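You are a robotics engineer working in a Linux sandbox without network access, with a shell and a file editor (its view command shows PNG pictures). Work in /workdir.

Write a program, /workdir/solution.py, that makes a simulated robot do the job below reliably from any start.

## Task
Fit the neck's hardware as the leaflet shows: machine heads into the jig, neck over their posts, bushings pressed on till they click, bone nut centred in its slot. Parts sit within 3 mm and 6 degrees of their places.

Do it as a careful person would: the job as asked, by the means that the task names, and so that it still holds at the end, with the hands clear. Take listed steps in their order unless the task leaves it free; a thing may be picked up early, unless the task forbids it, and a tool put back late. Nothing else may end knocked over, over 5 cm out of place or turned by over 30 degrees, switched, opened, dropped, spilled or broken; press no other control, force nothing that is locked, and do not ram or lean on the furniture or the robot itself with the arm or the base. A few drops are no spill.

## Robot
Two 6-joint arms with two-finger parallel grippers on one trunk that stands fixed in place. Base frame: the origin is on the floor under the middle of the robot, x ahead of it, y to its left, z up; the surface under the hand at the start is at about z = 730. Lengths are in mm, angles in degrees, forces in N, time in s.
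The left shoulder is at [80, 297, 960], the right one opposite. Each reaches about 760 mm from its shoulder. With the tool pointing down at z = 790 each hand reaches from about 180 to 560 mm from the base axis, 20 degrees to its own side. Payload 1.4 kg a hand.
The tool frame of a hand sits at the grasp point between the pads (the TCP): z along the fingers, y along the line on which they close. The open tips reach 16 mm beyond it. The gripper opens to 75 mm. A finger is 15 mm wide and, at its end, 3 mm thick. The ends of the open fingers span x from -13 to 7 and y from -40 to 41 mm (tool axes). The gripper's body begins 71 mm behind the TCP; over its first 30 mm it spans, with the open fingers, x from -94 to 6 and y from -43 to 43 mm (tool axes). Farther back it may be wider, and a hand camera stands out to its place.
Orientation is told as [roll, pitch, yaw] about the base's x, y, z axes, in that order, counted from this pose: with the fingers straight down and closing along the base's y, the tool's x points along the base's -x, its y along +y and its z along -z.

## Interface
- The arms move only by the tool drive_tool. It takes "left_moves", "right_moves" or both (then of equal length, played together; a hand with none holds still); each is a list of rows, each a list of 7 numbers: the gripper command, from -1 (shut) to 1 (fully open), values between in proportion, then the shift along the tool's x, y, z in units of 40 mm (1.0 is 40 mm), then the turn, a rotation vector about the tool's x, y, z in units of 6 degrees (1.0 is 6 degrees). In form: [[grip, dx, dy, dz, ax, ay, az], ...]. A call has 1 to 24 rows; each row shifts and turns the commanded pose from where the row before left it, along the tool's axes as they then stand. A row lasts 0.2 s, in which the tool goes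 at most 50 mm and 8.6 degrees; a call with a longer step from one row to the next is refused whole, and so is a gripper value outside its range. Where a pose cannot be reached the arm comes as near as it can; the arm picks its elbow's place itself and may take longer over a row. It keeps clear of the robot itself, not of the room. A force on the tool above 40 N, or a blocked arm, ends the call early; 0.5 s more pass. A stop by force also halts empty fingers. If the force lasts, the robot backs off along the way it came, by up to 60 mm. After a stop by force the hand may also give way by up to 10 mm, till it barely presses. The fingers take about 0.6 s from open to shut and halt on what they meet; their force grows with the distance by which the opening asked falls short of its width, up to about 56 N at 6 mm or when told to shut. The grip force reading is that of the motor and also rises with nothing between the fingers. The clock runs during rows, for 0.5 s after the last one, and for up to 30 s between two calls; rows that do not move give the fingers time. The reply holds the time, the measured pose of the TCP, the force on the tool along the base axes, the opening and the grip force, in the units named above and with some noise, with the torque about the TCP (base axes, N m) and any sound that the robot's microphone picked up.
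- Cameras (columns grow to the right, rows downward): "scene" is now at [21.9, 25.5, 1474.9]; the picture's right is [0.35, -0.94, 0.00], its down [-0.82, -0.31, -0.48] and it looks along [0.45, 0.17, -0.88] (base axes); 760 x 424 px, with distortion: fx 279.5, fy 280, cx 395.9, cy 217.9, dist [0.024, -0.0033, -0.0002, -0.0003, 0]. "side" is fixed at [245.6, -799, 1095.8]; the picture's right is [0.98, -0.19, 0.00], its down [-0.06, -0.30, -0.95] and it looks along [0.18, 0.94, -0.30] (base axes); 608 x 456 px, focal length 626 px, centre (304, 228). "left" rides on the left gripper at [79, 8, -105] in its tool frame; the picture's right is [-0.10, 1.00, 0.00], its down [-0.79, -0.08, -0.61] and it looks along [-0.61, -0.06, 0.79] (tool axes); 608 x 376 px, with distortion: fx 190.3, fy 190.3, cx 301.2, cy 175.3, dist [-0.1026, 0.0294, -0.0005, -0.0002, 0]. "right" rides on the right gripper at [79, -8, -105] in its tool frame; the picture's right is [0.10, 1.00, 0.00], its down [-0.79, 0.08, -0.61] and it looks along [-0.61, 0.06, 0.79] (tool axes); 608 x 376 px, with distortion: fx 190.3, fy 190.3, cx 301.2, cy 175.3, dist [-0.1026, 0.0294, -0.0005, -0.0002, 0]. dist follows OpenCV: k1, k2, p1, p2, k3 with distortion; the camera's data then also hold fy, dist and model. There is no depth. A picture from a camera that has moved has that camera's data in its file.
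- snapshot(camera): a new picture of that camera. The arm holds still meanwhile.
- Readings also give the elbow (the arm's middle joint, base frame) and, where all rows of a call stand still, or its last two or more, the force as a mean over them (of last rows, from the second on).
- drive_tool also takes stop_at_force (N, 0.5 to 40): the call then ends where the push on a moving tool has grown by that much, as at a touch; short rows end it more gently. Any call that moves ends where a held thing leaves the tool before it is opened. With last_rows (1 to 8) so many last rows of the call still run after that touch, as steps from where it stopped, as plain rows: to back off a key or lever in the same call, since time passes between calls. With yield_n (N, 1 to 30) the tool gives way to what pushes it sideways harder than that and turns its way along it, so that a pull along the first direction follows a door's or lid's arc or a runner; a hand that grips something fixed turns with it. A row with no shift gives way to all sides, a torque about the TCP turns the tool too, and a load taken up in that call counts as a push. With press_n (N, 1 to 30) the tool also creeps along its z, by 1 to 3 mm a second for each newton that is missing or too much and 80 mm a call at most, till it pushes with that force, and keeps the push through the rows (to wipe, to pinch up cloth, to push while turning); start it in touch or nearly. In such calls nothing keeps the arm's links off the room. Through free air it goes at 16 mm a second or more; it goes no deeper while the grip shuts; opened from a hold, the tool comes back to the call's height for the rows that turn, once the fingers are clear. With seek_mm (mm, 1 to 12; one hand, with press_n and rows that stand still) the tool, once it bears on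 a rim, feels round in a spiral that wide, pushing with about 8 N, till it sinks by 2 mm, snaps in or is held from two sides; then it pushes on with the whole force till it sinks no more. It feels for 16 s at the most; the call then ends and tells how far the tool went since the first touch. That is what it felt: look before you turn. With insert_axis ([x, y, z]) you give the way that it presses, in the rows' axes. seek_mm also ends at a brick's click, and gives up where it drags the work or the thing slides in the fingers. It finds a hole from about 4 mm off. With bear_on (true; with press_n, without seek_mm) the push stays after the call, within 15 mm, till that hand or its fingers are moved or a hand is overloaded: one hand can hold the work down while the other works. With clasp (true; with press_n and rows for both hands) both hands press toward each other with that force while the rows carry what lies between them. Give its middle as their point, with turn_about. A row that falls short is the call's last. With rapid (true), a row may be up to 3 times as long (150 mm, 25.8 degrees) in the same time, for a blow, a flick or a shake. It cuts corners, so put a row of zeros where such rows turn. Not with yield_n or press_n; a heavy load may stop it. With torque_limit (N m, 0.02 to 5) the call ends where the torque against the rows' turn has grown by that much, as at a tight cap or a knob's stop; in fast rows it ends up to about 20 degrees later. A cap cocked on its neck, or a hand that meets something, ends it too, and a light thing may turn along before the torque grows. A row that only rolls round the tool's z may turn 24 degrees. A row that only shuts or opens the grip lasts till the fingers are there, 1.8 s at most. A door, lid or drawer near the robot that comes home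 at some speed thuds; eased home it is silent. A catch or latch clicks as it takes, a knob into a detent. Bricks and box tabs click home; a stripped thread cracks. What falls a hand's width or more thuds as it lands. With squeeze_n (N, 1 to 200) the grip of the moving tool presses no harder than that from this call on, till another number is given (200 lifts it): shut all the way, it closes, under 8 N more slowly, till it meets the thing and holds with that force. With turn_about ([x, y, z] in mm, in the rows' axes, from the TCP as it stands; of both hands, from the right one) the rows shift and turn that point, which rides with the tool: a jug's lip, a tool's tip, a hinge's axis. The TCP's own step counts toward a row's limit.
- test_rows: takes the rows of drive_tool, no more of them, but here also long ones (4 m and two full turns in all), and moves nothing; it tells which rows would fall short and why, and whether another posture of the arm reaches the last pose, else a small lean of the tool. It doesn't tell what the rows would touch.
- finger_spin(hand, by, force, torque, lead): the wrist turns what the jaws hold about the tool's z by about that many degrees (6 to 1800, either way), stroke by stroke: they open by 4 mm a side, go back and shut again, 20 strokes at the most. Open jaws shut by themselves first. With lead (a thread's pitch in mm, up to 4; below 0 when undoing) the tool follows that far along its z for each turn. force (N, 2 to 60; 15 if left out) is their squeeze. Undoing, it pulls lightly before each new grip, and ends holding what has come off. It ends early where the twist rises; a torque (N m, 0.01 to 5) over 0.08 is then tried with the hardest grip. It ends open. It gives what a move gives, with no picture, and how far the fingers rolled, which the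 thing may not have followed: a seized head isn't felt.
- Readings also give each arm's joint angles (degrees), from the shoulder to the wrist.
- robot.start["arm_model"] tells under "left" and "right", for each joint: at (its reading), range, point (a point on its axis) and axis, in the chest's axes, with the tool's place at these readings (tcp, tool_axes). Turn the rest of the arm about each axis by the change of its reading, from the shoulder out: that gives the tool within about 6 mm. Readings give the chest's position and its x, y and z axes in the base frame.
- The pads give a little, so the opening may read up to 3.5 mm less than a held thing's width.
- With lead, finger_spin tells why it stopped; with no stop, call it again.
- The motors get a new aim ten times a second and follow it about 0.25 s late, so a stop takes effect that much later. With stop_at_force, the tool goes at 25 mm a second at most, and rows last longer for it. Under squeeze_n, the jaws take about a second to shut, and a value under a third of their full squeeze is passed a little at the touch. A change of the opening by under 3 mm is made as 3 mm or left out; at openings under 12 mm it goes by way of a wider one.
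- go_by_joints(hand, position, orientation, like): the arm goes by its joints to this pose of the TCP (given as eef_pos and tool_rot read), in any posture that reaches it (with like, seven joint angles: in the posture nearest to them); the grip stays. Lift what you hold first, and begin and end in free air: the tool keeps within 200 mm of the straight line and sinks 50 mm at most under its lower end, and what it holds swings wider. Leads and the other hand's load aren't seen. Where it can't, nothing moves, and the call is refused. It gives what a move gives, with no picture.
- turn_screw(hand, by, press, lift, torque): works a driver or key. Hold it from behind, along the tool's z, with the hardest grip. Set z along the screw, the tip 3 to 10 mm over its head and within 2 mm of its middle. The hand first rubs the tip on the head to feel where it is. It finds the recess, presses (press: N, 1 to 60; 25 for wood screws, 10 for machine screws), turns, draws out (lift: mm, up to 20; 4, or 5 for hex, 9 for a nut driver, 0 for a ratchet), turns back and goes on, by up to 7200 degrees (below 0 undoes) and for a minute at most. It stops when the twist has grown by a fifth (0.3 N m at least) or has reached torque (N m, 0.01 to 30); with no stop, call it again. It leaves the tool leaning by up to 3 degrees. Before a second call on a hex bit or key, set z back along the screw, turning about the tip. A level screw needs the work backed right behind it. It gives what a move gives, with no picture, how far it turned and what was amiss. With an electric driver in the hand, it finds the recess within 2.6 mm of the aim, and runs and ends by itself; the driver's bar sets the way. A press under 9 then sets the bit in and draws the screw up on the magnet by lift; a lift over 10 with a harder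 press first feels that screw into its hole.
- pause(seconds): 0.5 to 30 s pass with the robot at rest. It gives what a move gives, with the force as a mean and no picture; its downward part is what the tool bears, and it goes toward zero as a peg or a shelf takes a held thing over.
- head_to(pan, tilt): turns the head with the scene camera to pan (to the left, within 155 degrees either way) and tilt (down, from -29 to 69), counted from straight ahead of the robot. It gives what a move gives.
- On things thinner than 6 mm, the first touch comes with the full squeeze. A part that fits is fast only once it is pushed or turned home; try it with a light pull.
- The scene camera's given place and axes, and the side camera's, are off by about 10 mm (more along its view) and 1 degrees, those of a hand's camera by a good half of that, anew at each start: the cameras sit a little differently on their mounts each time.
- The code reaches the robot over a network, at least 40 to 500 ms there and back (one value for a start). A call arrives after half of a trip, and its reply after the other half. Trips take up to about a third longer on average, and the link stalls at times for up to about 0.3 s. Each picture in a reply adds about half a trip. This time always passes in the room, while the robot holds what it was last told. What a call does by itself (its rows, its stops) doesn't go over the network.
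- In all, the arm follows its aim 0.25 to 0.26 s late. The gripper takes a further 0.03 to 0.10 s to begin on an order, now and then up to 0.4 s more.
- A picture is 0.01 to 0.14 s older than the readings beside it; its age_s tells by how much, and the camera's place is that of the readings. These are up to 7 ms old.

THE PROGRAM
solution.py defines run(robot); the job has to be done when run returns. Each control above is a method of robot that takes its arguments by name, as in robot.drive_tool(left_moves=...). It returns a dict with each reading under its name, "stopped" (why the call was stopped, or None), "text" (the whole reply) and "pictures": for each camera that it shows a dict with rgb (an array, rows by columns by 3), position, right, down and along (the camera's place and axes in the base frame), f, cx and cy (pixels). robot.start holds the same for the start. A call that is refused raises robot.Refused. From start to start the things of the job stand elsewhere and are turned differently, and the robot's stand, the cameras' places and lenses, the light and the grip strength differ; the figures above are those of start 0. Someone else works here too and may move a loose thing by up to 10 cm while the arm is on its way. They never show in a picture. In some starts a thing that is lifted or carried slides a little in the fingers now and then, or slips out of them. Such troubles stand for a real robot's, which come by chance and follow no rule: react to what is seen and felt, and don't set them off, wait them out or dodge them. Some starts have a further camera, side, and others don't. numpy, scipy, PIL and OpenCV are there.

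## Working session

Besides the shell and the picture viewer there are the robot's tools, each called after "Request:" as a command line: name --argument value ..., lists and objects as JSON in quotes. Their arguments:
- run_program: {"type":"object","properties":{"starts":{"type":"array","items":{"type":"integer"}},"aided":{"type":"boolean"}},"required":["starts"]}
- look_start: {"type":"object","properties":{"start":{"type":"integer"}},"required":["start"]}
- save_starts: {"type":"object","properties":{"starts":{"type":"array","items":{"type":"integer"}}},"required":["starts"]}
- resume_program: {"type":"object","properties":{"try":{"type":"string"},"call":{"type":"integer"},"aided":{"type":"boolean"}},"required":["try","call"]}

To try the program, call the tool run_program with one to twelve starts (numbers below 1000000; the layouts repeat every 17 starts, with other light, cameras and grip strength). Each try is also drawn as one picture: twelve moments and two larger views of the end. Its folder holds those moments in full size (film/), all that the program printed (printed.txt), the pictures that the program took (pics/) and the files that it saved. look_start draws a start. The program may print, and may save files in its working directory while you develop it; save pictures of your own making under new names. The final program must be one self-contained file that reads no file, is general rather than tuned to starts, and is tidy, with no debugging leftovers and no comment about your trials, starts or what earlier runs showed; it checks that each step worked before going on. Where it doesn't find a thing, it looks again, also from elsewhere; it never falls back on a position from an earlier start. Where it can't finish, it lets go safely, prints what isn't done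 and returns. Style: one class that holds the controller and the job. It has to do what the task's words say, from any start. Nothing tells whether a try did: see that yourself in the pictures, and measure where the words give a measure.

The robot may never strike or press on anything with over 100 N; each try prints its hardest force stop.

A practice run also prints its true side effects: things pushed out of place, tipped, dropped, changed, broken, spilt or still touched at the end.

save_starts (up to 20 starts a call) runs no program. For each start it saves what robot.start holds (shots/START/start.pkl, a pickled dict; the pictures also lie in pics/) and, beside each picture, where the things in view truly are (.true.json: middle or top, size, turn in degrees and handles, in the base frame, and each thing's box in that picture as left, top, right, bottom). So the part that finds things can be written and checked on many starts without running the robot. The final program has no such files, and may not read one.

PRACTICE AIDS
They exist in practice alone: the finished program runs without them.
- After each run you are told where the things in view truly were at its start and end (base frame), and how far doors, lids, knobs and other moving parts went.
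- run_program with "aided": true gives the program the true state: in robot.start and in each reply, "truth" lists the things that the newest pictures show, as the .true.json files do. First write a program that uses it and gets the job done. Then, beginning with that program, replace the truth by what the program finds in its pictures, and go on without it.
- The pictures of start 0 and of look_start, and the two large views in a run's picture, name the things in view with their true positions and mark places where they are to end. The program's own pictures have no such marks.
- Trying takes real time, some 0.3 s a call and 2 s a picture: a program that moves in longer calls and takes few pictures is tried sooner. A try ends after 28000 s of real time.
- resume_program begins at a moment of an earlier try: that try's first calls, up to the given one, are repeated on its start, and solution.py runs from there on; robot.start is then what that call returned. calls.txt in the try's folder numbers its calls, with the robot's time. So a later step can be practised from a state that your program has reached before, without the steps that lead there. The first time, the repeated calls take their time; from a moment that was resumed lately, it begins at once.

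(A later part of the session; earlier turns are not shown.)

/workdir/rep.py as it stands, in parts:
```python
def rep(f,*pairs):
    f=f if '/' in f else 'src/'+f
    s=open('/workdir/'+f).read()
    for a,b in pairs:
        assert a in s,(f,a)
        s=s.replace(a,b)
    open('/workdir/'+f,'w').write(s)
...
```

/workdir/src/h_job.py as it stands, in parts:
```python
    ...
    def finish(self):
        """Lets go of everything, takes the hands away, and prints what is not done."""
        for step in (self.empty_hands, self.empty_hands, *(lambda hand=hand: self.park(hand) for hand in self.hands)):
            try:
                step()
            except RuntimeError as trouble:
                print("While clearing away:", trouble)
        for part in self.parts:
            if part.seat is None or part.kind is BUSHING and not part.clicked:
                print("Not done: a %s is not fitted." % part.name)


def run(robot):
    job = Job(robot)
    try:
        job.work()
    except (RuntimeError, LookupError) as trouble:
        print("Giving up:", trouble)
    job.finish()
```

Request:
resume_program --try "054_start142" --call 50 --aided true

```text
start 142: the program ran to its end; ended at 341 s after 85 calls; force stops 0; side effects: none; picture: runs/058_start142/film.png
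truly, at the start (base frame, mm): maple guitar neck middle [326.0, 97.0, 765.0], turned -90.0 degrees; treble machine head middle [420.0, 27.0, 757.0], turned -86.0 degrees; treble machine head middle [420.0, -24.0, 757.0], turned -95.0 degrees; treble machine head middle [420.0, -79.0, 757.0], turned -88.0 degrees; bass machine head middle [420.0, -130.0, 757.0], turned -86.0 degrees; bass machine head middle [420.0, -186.0, 757.0], turned -95.0 degrees; bass machine head middle [373.0, -286.0, 753.0], turned 171.0 degrees; bone string nut middle [423.0, 220.0, 752.0], turned -90.0 degrees; brass bushing middle [402.0, 162.0, 752.0], turned 90.0 degrees; brass bushing middle [402.0, 122.0, 752.0], turned 90.0 degrees; brass bushing middle [402.0, 82.0, 752.0], turned 90.0 degrees; brass bushing middle [444.0, 162.0, 752.0], turned 90.0 degrees; brass bushing middle [444.0, 122.0, 752.0], turned 90.0 degrees; brass bushing middle [444.0, 82.0, 752.0], turned 90.0 degrees; green job board middle [444.0, 100.0, 741.0], turned -90.0 degrees; headstock jig middle [540.0, 106.0, 758.0], turned -90.0 degrees
truly, at the end (base frame, mm): maple guitar neck middle [326.0, 97.0, 765.0], turned -90.0 degrees; treble machine head middle [503.0, -108.0, 772.0], turned -90.0 degrees; treble machine head middle [426.0, 299.0, 757.0], turned 44.0 degrees; treble machine head middle [386.0, 293.0, 757.0], turned 0.0 degrees; bass machine head middle [420.0, -130.0, 757.0], turned -86.0 degrees; bass machine head middle [420.0, -186.0, 757.0], turned -95.0 degrees; bass machine head middle [373.0, -286.0, 753.0], turned 171.0 degrees; bone string nut middle [423.0, 220.0, 752.0], turned -90.0 degrees; brass bushing middle [402.0, 162.0, 752.0], turned 90.0 degrees; brass bushing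 middle [402.0, 122.0, 752.0], turned 90.0 degrees; brass bushing middle [402.0, 82.0, 752.0], turned 90.0 degrees; brass bushing middle [444.0, 162.0, 752.0], turned 90.0 degrees; brass bushing middle [444.0, 122.0, 752.0], turned 90.0 degrees; brass bushing middle [444.0, 82.0, 752.0], turned 90.0 degrees; headstock jig middle [540.0, 106.0, 758.0], turned -90.0 degrees; green job board middle [444.0, 100.0, 741.0], turned -90.0 degrees
```

Request:
resume_program --try "054_start141" --call 168 --aided true

```text
start 141: the program ran to its end; ended at 481 s after 45 calls; force stops 0; side effects: none; picture: runs/059_start141/film.png
truly, at the start (base frame, mm): maple guitar neck middle [326.0, 97.0, 765.0], turned -90.0 degrees; treble machine head middle [420.0, 27.0, 757.0], turned -86.0 degrees; treble machine head middle [420.0, -24.0, 757.0], turned -95.0 degrees; treble machine head middle [420.0, -79.0, 757.0], turned -88.0 degrees; bass machine head middle [420.0, -130.0, 757.0], turned -86.0 degrees; bass machine head middle [420.0, -185.0, 757.0], turned -95.0 degrees; bass machine head middle [416.0, -267.0, 757.0], turned 98.0 degrees; bone string nut middle [423.0, 220.0, 752.0], turned -90.0 degrees; brass bushing middle [402.0, 162.0, 752.0], turned 90.0 degrees; brass bushing middle [402.0, 122.0, 752.0], turned 90.0 degrees; brass bushing middle [402.0, 82.0, 752.0], turned 90.0 degrees; brass bushing middle [444.0, 162.0, 752.0], turned 90.0 degrees; brass bushing middle [444.0, 122.0, 752.0], turned 90.0 degrees; brass bushing middle [444.0, 82.0, 752.0], turned 90.0 degrees; green job board middle [444.0, 100.0, 741.0], turned -90.0 degrees; headstock jig middle [540.0, 106.0, 758.0], turned -90.0 degrees
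truly, at the end (base frame, mm): maple guitar neck middle [326.0, 97.0, 765.0], turned -90.0 degrees; treble machine head middle [503.0, -109.0, 772.0], turned -90.0 degrees; treble machine head middle [503.0, -145.0, 772.0], turned -90.0 degrees; treble machine head middle [504.0, -182.0, 772.0], turned -90.0 degrees; bass machine head middle [577.0, -108.0, 772.0], turned -90.0 degrees; bass machine head middle [577.0, -145.0, 772.0], turned -90.0 degrees; bass machine head middle [416.0, -267.0, 757.0], turned 98.0 degrees; bone string nut middle [423.0, 220.0, 752.0], turned -90.0 degrees; brass bushing middle [402.0, 162.0, 752.0], turned 90.0 degrees; brass bushing middle [402.0, 122.0, 752.0], turned 90.0 degrees; brass bushing middle [402.0, 82.0, 752.0], turned 90.0 degrees; brass bushing middle [444.0, 162.0, 752.0], turned 90.0 degrees; brass bushing middle [444.0, 122.0, 752.0], turned 90.0 degrees; brass bushing middle [444.0, 82.0, 752.0], turned 90.0 degrees; headstock jig middle [540.0, 106.0, 758.0], turned -90.0 degrees; white power plug middle [582.0, -414.0, 736.0], turned 91.0 degrees
```

```bash
cd /workdir; for r in runs/058_* runs/059_*; do echo == $r; grep -E "PLAN|TROUBLE|STANDUP|SETDOWN|SEARCH|choose.*True|bare|brass|blot|outline|GAVE|fingers 0|release|!!|RECOVERED|FINISHED|CARRIED" $r/log.txt | cut -c1-170 | head -50; done
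```

```text
== runs/058_start142
STANDUP bass11/side [-4.1 -153.9 -0.0 y-112.4 l0.0] err [ -0.1 -35.9   5.5] true treb [432.0, -32.0, 752.0] y-22.0 l90
TROUBLE no way to carry a machine head call 50 view 13
STANDUP bass11/side [-4.1 -153.9 -0.0 y-112.4 l0.0] err [ -0.1 -35.9   5.5] true treb [432.0, -32.0, 752.0] y-22.0 l90
PLAN treb13 [434.0 -41.8 739.3 y173.5 l0.0] left from [434.3 -39.7 775.1 y-96 t15] to boar5 [414.7 290.2 775.1 y44 t15] cpu 4.7
   choose treb13 True [-8.6 -123.2 -0.1 y172.2 l1.0] err [0.9 1.  0.1] true treb [418.0, -24.0, 757.0] y-95.0 l7
    fingers 0 -> 4.4
   bare True
   release treb13 on boar5 [-29.7 209.7 -0.7 y-44.9 l0.1] w 4.4
CARRIED treb13 False
SEARCH [  -4.11 -153.88   -0.02]
   choose bass11/side True [-2.6 -154.9 -0.0 y-111.2 l0.0] err [  0.7 -37.1   6.5] true treb [433.0, -32.0, 751.0] y111.0 l90
STANDUP bass11/side [-2.6 -154.9 -0.0 y-111.2 l0.0] err [  0.7 -37.1   6.5] true treb [433.0, -32.0, 751.0] y111.0 l90
    fingers 0 -> 4.4
SETDOWN bass11/side [451.2 -44.2 778.6 y-112 t25]
   bare True
   release bass11/side on boar5 [-71.1 209.3 -0.2 y-0.0 l61.0] w 4.4
SEARCH [-71.07 209.28  -0.26]
   choose treb11 True [-60.4 209.1 -0.0 y-89.8 l0.0] err [-0.4  0.1  0.5] true treb [386.0, 293.0, 757.0] y0.0 l0
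RECOVERED
PLAN treb14 [433.8 12.2 739.6 y-176.9 l0.0] right from [432.1 11.1 775.3 y33 t15] to jig6 [512.8 -126.0 790.1 y29 t15] cpu 1.3
    fingers 0 -> 4.4
   release treb14 on jig6 [-21.3 36.5 14.9 y179.8 l0.3] w 4.4
CARRIED treb14 True
FINISHED
== runs/059_start141
   release bass10 on boar5 [117.3 -245.6 64.1 y-0.3 l0.2] w 0.0
SEARCH [ 117.27 -245.63   64.08]
   choose bass10 True [115.9 -243.6 19.1 y0.8 l19.9] err [-0.7 -0.3  0.1] true bass [582.0, -145.0, 770.0] y-90.0 l22
RECOVERED
PLAN bass10 [559.0 -143.2 758.3 y0.7 l19.9] right from [566.6 -144.3 792.3 y13 t16] to boar5 [419.1 -96.6 773.7 y30 t35] cpu 2.0
   choose bass10 True [116.1 -243.5 19.0 y0.0 l20.0] err [-0.6 -0.4 -0. ] true bass [582.0, -145.0, 770.0] y-90.0 l22
    fingers 0 -> 4.6
   bare True
   release bass10 on boar5 [-18.8 -195.3 0.3 y15.1 l0.4] w 4.6
CARRIED bass10 False
PLAN bass10 [424.3 -94.6 739.1 y14.9 l0.0] right from [422.0 -96.0 774.7 y30 t20] to jig6 [557.8 -143.5 789.6 y15 t20] cpu 1.3
    fingers 0 -> 4.6
   release bass10 on jig6 [21.1 0.0 15.0 y0.2 l0.5] w 4.6
CARRIED bass10 True
FINISHED
```

```bash
cd /workdir && rm -rf src_059 && cp -r src src_059 && python mk.py && cmp solution.py core.py; wc -l solution.py; awk 'length>120' solution.py; python -m pyflakes solution.py 2>&1 | head; cat src/a_geom.py; sed -n 1,187p src/b_shapes.py
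```

```text
1938 solution.py
python3.13: No module named pyflakes
"""Fits the hardware of a guitar neck: machine heads, neck, bushings and nut.

Every thing is a set of convex solids whose edges are matched to the pictures. One Kalman filter
holds the places of all things together with the errors of the arms and cameras. The arms are
commanded joint by joint, with their friction and softness allowed for.
Lengths are in mm and forces in N; poses are 4 x 4 matrices, or arrays of them.
"""
from types import SimpleNamespace

import cv2
import numpy as np
from scipy.spatial import ConvexHull
from scipy.spatial.transform import Rotation

DEG = np.pi / 180
ALONG, UP = np.eye(3)[1:]
SKEW = np.cross(np.eye(3)[:, None], np.eye(3)).transpose(0, 2, 1)


# ------------------------------------------------------------------ rigid motions

def turn(vector):
    """Rotation matrix of a rotation vector."""
    angle = np.linalg.norm(vector, axis=-1)[..., None, None] + 1e-12
    k = np.einsum("...i,ijk->...jk", vector, SKEW) / angle
    return np.eye(3) + np.sin(angle) * k + (1 - np.cos(angle)) * k @ k


def about(axis, degrees):
    return turn(np.multiply.outer(np.multiply(degrees, DEG), axis))


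def pose(at=(0, 0, 0), axes=np.eye(3)):
    out = np.zeros(np.broadcast_shapes(np.shape(at)[:-1], axes.shape[:-2]) + (4, 4))
    out[..., :3, :3], out[..., :3, 3], out[..., 3, 3] = axes, at, 1
    return out


def flat(x=0.0, y=0.0, z=0.0, yaw=0.0):
    """An upright pose; yaw in degrees."""
    return pose((x, y, z), about(UP, yaw))


def invert(t):
    return np.linalg.inv(t)


def carry(t, points):
    shift = t[..., :3, 3] if np.ndim(points) == 1 else t[..., None, :3, 3]
    return np.asarray(points, float) @ t[..., :3, :3].swapaxes(-1, -2) + shift


def twist(six):
    """Pose of a shift followed by a rotation vector."""
    return pose(six[..., :3], turn(six[..., 3:]))


def untwist(t):
    vector = Rotation.from_matrix(t[..., :3, :3].reshape(-1, 3, 3)).as_rotvec()
    return np.concatenate([t[..., :3, 3], vector.reshape(t.shape[:-2] + (3,))], -1)


def gap(goal, now):
    """Shift and rotation vector from one pose to another, along their common parent's axes."""
    return untwist(pose(goal[..., :3, 3] - now[..., :3, 3],
                        goal[..., :3, :3] @ now[..., :3, :3].swapaxes(-1, -2)))


def adjoint(t):
    """Turns a small twist of a frame into the same motion told in the frame's parent."""
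    out = np.kron(np.eye(2), t[:3, :3])
    out[:3, 3:] = np.tensordot(t[:3, 3], SKEW, 1) @ t[:3, :3]
    return out


def yaw_of(t):
    return np.arctan2(t[..., 1, 0], t[..., 0, 0]) / DEG


def lean_of(t):
    return np.arccos(np.clip(t[..., 2, 2], -1, 1)) / DEG


def wrap(degrees):
    return (degrees + 180) % 360 - 180


def spread(shift, angle):
    """Six standard deviations from mm and degrees, each one number or three."""
    return np.r_[np.ones(3) * shift, np.ones(3) * angle * DEG]


def attitude(yaw, tilt):
    """Tool axes with a level closing line: fingers tilted away from the camera, then turned."""
    return about(UP, yaw) @ about(-ALONG, tilt) @ np.diag([-1.0, 1.0, -1.0])


def holding(point, pad, axes):
    """Tool poses with these axes that bring the point `pad` of the tool to a point."""
    return pose(point - axes @ pad, axes)


# ------------------------------------------------------------------ shapes of the things

COLOURS = {
    "unknown": (np.nan,) * 3, "table": (225, 190, 140), "felt": (75, 125, 95),
    "ply": (230, 190, 125), "ply side": (105, 80, 45), "steel": (180, 185, 190),
    "black": (50, 50, 55), "cork": (215, 155, 95), "cork side": (125, 85, 50),
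    "maple": (230, 190, 105), "maple side": (125, 95, 40), "rosewood": (110, 80, 68),
    "rosewood side": (55, 35, 22), "hole": (55, 40, 22), "bone": (235, 235, 228),
    "bone side": (150, 155, 140), "ivory": (240, 235, 205), "chrome": (225, 225, 220), "mirror": (105, 125, 100),
    "brass": (170, 135, 50), "brass top": (170, 135, 50)}
MATERIALS = list(COLOURS)
PALETTE = np.array(list(COLOURS.values()), float)
GLEAM = np.zeros((len(MATERIALS), 2, 3))   # two ways in which a shiny material's colour varies
GLEAM[-2:] = [(2.55, 2.0, 0.75), (0, 0, 0)], [(1.0, 0.8, 0.3), (0.6, 0.8, 1.0)]

BOARD_HALF = (165.0, 370.0)
TABLE_HEIGHT, BOARD_THICKNESS, STAND_HEIGHT, NECK_BLOCKS = 730.0, 9.0, 8.0, 14.0
POST_ROW, POST_PITCH, POST_HEIGHT = 21.0, 37.0, 37.0
POCKET_FLOOR, POCKET_RIM = 15.0, 21.0
HOUSING_HEIGHT = 11.0
STOCK_THICKNESS, SHANK_LENGTH = 14.0, 6.0
NUT_SLOT, NUT_HEIGHT = (0.0, 91.7, 19.0), 9.5

# The outline of a finger: tool z, outer y, back edge x, inner y (y counted from the pad).
FINGER = np.array([
    (15, 2.79, -7.2, 0.20), (12, 3.46, -9.9, 0.19), (8, 4.23, -13.5, 0.20), (3, 5.13, -18.0, 0.20),
    (-3, 6.14, -23.0, 0.48), (-10, 7.41, -28.8, 0.81), (-18, 10.36, -35.1, 1.43),
    (-27, 14.23, -42.0, 2.04), (-36, 17.97, -48.8, 2.59), (-44, 21.32, -54.8, 3.07)])
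FINGER_FRONT, FINGER_TIP = 5.85, 16.0


def box(x0, x1, y0, y1, corner=0.0):
    (x0, x1), (y0, y1), c = sorted((x0, x1)), sorted((y0, y1)), corner
    if not c:
        return [(x0, y0), (x1, y0), (x1, y1), (x0, y1)]
    return [(x0 + c, y0), (x1 - c, y0), (x1, y0 + c), (x1, y1 - c),
            (x1 - c, y1), (x0 + c, y1), (x0, y1 - c), (x0, y0 + c)]


def disc(x, y, radius, sides=14):
    angle = np.arange(sides) * 2 * np.pi / sides
    radius *= 2 / (1 + np.cos(np.pi / sides))
    return np.c_[x + radius * np.cos(angle), y + radius * np.sin(angle)]


def prism(outline, low, high, top, side=None, edges="top bottom upright", step=3.0):
    """A convex solid over an anticlockwise outline, with points along the named edges."""
    outline = np.array(outline, float)
    count = len(outline)
    lower, upper = (np.c_[outline, np.full(count, z)] for z in (low, high))
    sides = np.cross(np.roll(lower, -1, 0) - lower, UP)
    normals = np.vstack([UP, -UP, sides / np.linalg.norm(sides, axis=1, keepdims=True)])
    ends = {"top": (upper, np.roll(upper, -1, 0)), "bottom": (lower, np.roll(lower, -1, 0)),
            "upright": (lower, upper)}
    samples = []
    for name in edges.split():
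        for a, b in zip(*ends[name]):
            length = np.linalg.norm(b - a)
            n = max(1, round(length / step))
            samples += [np.r_[a + (b - a) * (i + 0.5) / n, (b - a) / n] for i in range(n)]
    return (np.c_[normals, (normals * np.vstack([upper[0], lower[0], lower])).sum(1)],
            [top] + [side or top] * (count + 1), samples, np.vstack([lower, upper]))


def hull(points, material):
    planes = np.unique(ConvexHull(points).equations.round(5), axis=0) * [1, 1, 1, -1]
    return planes, [material] * len(planes), [], np.array(points, float)


def shape(solids):
    """Joins solids: their planes, the planes' materials, edge points and edge pieces."""
    samples = np.array([s for solid in solids for s in solid[2]]).reshape(-1, 6)
    return SimpleNamespace(
        planes=np.vstack([solid[0] for solid in solids]),
        materials=np.array([MATERIALS.index(m) for solid in solids for m in solid[1]]),
        first=np.cumsum([0] + [len(solid[0]) for solid in solids[:-1]]),
        corners=np.vstack([solid[3] for solid in solids]),
        skin=np.vstack([(solid[3] + np.roll(solid[3], k, 0)) / 2 for solid in solids for k in (0, 1)]),
        points=samples[:, :3], pieces=samples[:, 3:])


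def board_shape():
    x, y = BOARD_HALF
    return shape([prism(box(-x - 20, 3000, -3000, 3000), -30, -BOARD_THICKNESS, "table", edges=""),
                  prism(box(-x, x, -y, y), -BOARD_THICKNESS, 0, "felt", "ply side", "top", 8)])


def jig_shape():
    """Origin under the middle of the pockets, y toward the heel."""
    solids = [prism(box(-48, 48, -75, 75, 3), 0, 12, "ply", "ply side", "top bottom", 5),
              prism(box(-36, 36, 70, 572), 0, 12, "ply", "ply side", "top bottom", 8),
              prism(box(-39, 39, -56, 56), 12, POCKET_FLOOR, "steel", edges="top", step=4),
              prism(box(-29, 29, 493.5, 553.5), 12, 26, "cork", "cork side", step=4)]
    near, far, half, wall = 11.55, 34.35, 10.4, 3.7
    walls = [(near - wall, near, -half, half), (near - wall, far + wall, -half - wall, -half),
             (near - wall, far + wall, half, half + wall), (far, far + wall, -1, half),
             (far, far + wall, -half, -9)]
    for side in (-1, 1):
        solids.append(prism(box(side * 29.5, side * 35.5, 507, 546), 12, 37.5, "black", step=4))
        solids += [prism(box(side * x0, side * x1, y + y0, y + y1), POCKET_FLOOR, POCKET_RIM, "black",
                         step=4) for y in (-POST_PITCH, 0, POST_PITCH) for x0, x1, y0, y1 in walls]
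    return shape(solids)


def neck_shape():
    """Origin under the middle of the holes, y toward the heel."""
    stock = [(4, -78), (35, -62), (37, 58), (24, 72), (-24, 72), (-37, 58), (-35, -52), (-30, -68.5)]
    rims = "top bottom"
    solids = [
        prism(stock, 0, STOCK_THICKNESS, "maple", "maple side", rims, 4),
        prism([(-24, 72), (24, 72), (21.5, 86), (-21.5, 86)], 0, STOCK_THICKNESS, "maple",
              "maple side", rims, 4),
        prism([(-21.5, 85.3), (21.5, 85.3), (28, 558.4), (-28, 558.4)], 8, 19, "maple side", edges=""),
        prism([(-21.55, 94.55), (21.55, 94.55), (28.05, 558.4), (-28.05, 558.4)], 19, 25, "rosewood",
              "rosewood side", "top", 8),
        prism(box(-21.6, 21.6, 85.2, 88.7), 19, 24.7, "rosewood", "rosewood side", rims, 4)]
    solids += [prism(disc(x, y, 5.0), STOCK_THICKNESS - 1, STOCK_THICKNESS + 0.02, "hole", edges="top")
               for x in (-POST_ROW, POST_ROW) for y in (-POST_PITCH, 0, POST_PITCH)]
    frets = 94.7 + 648.5 * (1 - 2 ** (-np.arange(23) / 12))
    solids += [prism(disc(0, frets[n - 1:n + 1].mean(), 3.2, 8), 24, 25.03, "bone", edges="top")
               for n in (3, 5, 7, 9, 15, 17, 19, 21)]
    return shape(solids)


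def head_shape(shaft):
    """Origin under the post, x toward the key, whose shaft runs at y = shaft."""
    return shape([
        prism(box(-8.2, 12.1, -9.2, 9.2), 0, 9.8, "chrome", "mirror", "top", 2.5),
        prism(disc(0, 0, 4.5, 8), 9.8, 15, "unknown", edges=""),
        prism(disc(0, 0, 2.85, 10), 15, POST_HEIGHT - 3, "mirror", edges="upright"),
        prism(disc(0, 0, 2.15, 8), POST_HEIGHT - 1.6, POST_HEIGHT - 0.1, "chrome", edges="top", step=2),
        prism(box(13, 27.5, shaft - 1.45, shaft + 1.45), 7.3, 8.3, "chrome", edges="top", step=2.5),
        prism(box(27.2, 40.8, shaft - 9.35, shaft + 9.35, 1.9), 7.4, 8.1, "ivory", edges="top bottom", step=2.5)])


def bushing_shape():
    """Origin in the middle of the shank's end."""
    return shape([prism(disc(0, 0, 4.7), 0, SHANK_LENGTH, "brass", edges="bottom upright", step=2),
                  prism(disc(0, 0, 7.03, 18), SHANK_LENGTH, 9.65, "brass top", "brass", "top bottom"),
                  prism(disc(0, 0, 2.82, 12), -0.02, 9.67, "hole", edges="top bottom")])


def fallen_head_shape(side, shaft):
    """A head on its side: the post toward -x, the key to this side of y, and its shaft at this height."""
    return shape([
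        prism(box(-9.3, -0.3, -8.2 * side, 12.1 * side), 0, 18.4, "chrome", "mirror", "top", 2.5),
        prism(box(-POST_HEIGHT, -15, -2, 2), 10.5, 10.7, "chrome", edges="top", step=2.5),
        prism(box(-7.5, -4.9, 15 * side, 27.2 * side), shaft + 0.8, shaft + 1, "chrome", edges="top", step=2.5),
        prism(box(-8.7, -3.7, 27.5 * side, 40.5 * side), shaft - 4, shaft + 9.3, "chrome", "mirror", "top", 2.5)])


def fallen_bushing_shape(lean):
    """A bushing that leans by so many degrees toward -x, with the origin under its middle."""
    form, place = bushing_shape(), pose(axes=about(-ALONG, lean)) @ flat(z=-SHANK_LENGTH)
    place = flat(z=-carry(place, form.corners)[:, 2].min()) @ place
    form.corners, form.skin, form.points = (carry(place, points) for points in (form.corners, form.skin, form.points))
    form.pieces = form.pieces @ place[:3, :3].T
    form.planes = (form.planes * [1, 1, 1, -1]) @ invert(place) * [1, 1, 1, -1]
    return form


def nut_shape(side, edges):
    """Origin in the middle of the underside, x along its length."""
    return shape([prism(box(-21.5, 21.5, -2.5, 2.5), 0, NUT_HEIGHT, "chrome", side, edges, 2.5)])


def stand_shape(name):
    """What a part is laid out on, in that part's frame."""
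    outlines = {"bushing": [disc(0, 0, 4.5)], "nut": [box(-13, 13, -8, 8)],
                "neck": [box(-30, 30, -30, 30), box(-30, 30, 495, 555)]}[name]
    return shape([prism(outline, -NECK_BLOCKS, 0, "cork") for outline in outlines])


def gripper_shape(opening, grow=0.0, with_camera=False):
    """Fingers and body in the tool frame, the fingers grown by a margin."""
    outline = np.vstack([(FINGER_TIP, 2.6, -6.5, 0.2), FINGER, (-58, 28, -100, 3)])
    solids = [prism(box(-100, 8, -48, 48), -100, -58, "unknown", edges="")]
    if with_camera:
        solids.append(prism(box(8, 106, -24, 24), -150, -102, "unknown", edges=""))
    for side in (-1, 1):
        for part in (outline[[0, 4, 6]], outline[[6, 10]], outline[10:]):
            points = [(x, side * (opening / 2 + y), z + grow) for z, outer, back, inner in part
                      for x in (FINGER_FRONT + grow, back - grow) for y in (inner - grow, outer + grow)]
            solids.append(hull(points, "unknown"))
    return shape(solids)
```

```bash
cd /workdir && python - <<'EOF'
import sys;sys.path.insert(0,'/workdir')
from rep import *
rep('src/h_job.py',("except (RuntimeError, LookupError) as trouble:","except (RuntimeError, LookupError, robot.Refused) as trouble:"),
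("""            except RuntimeError as trouble:
                print("While""","""            except (RuntimeError, self.robot.Refused) as trouble:
                print("While"""))
EOF
python mk.py && python -c "import ast;ast.parse(open('/workdir/solution.py').read())" && tail -25 solution.py && cp solution.py /workdir/old/final_060.py
```

```text
                self.doubt(head, SEATED[HEAD.name])
        for head in sorted(self.heads, key=lambda head: -head.local[0, 3]):
            self.persist(lambda: self.fit_bushing(head))
        if self.nut.seat is None:
            self.persist(lambda: self.carry_on(self.nut, self.neck, NUT_SEAT))

    def finish(self):
        """Lets go of everything, takes the hands away, and prints what is not done."""
        for step in (self.empty_hands, self.empty_hands, *(lambda hand=hand: self.park(hand) for hand in self.hands)):
            try:
                step()
            except (RuntimeError, self.robot.Refused) as trouble:
                print("While clearing away:", trouble)
        for part in self.parts:
            if part.seat is None or part.kind is BUSHING and not part.clicked:
                print("Not done: a %s is not fitted." % part.name)


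def run(robot):
    job = Job(robot)
    try:
        job.work()
    except (RuntimeError, LookupError, robot.Refused) as trouble:
        print("Giving up:", trouble)
    job.finish()
```

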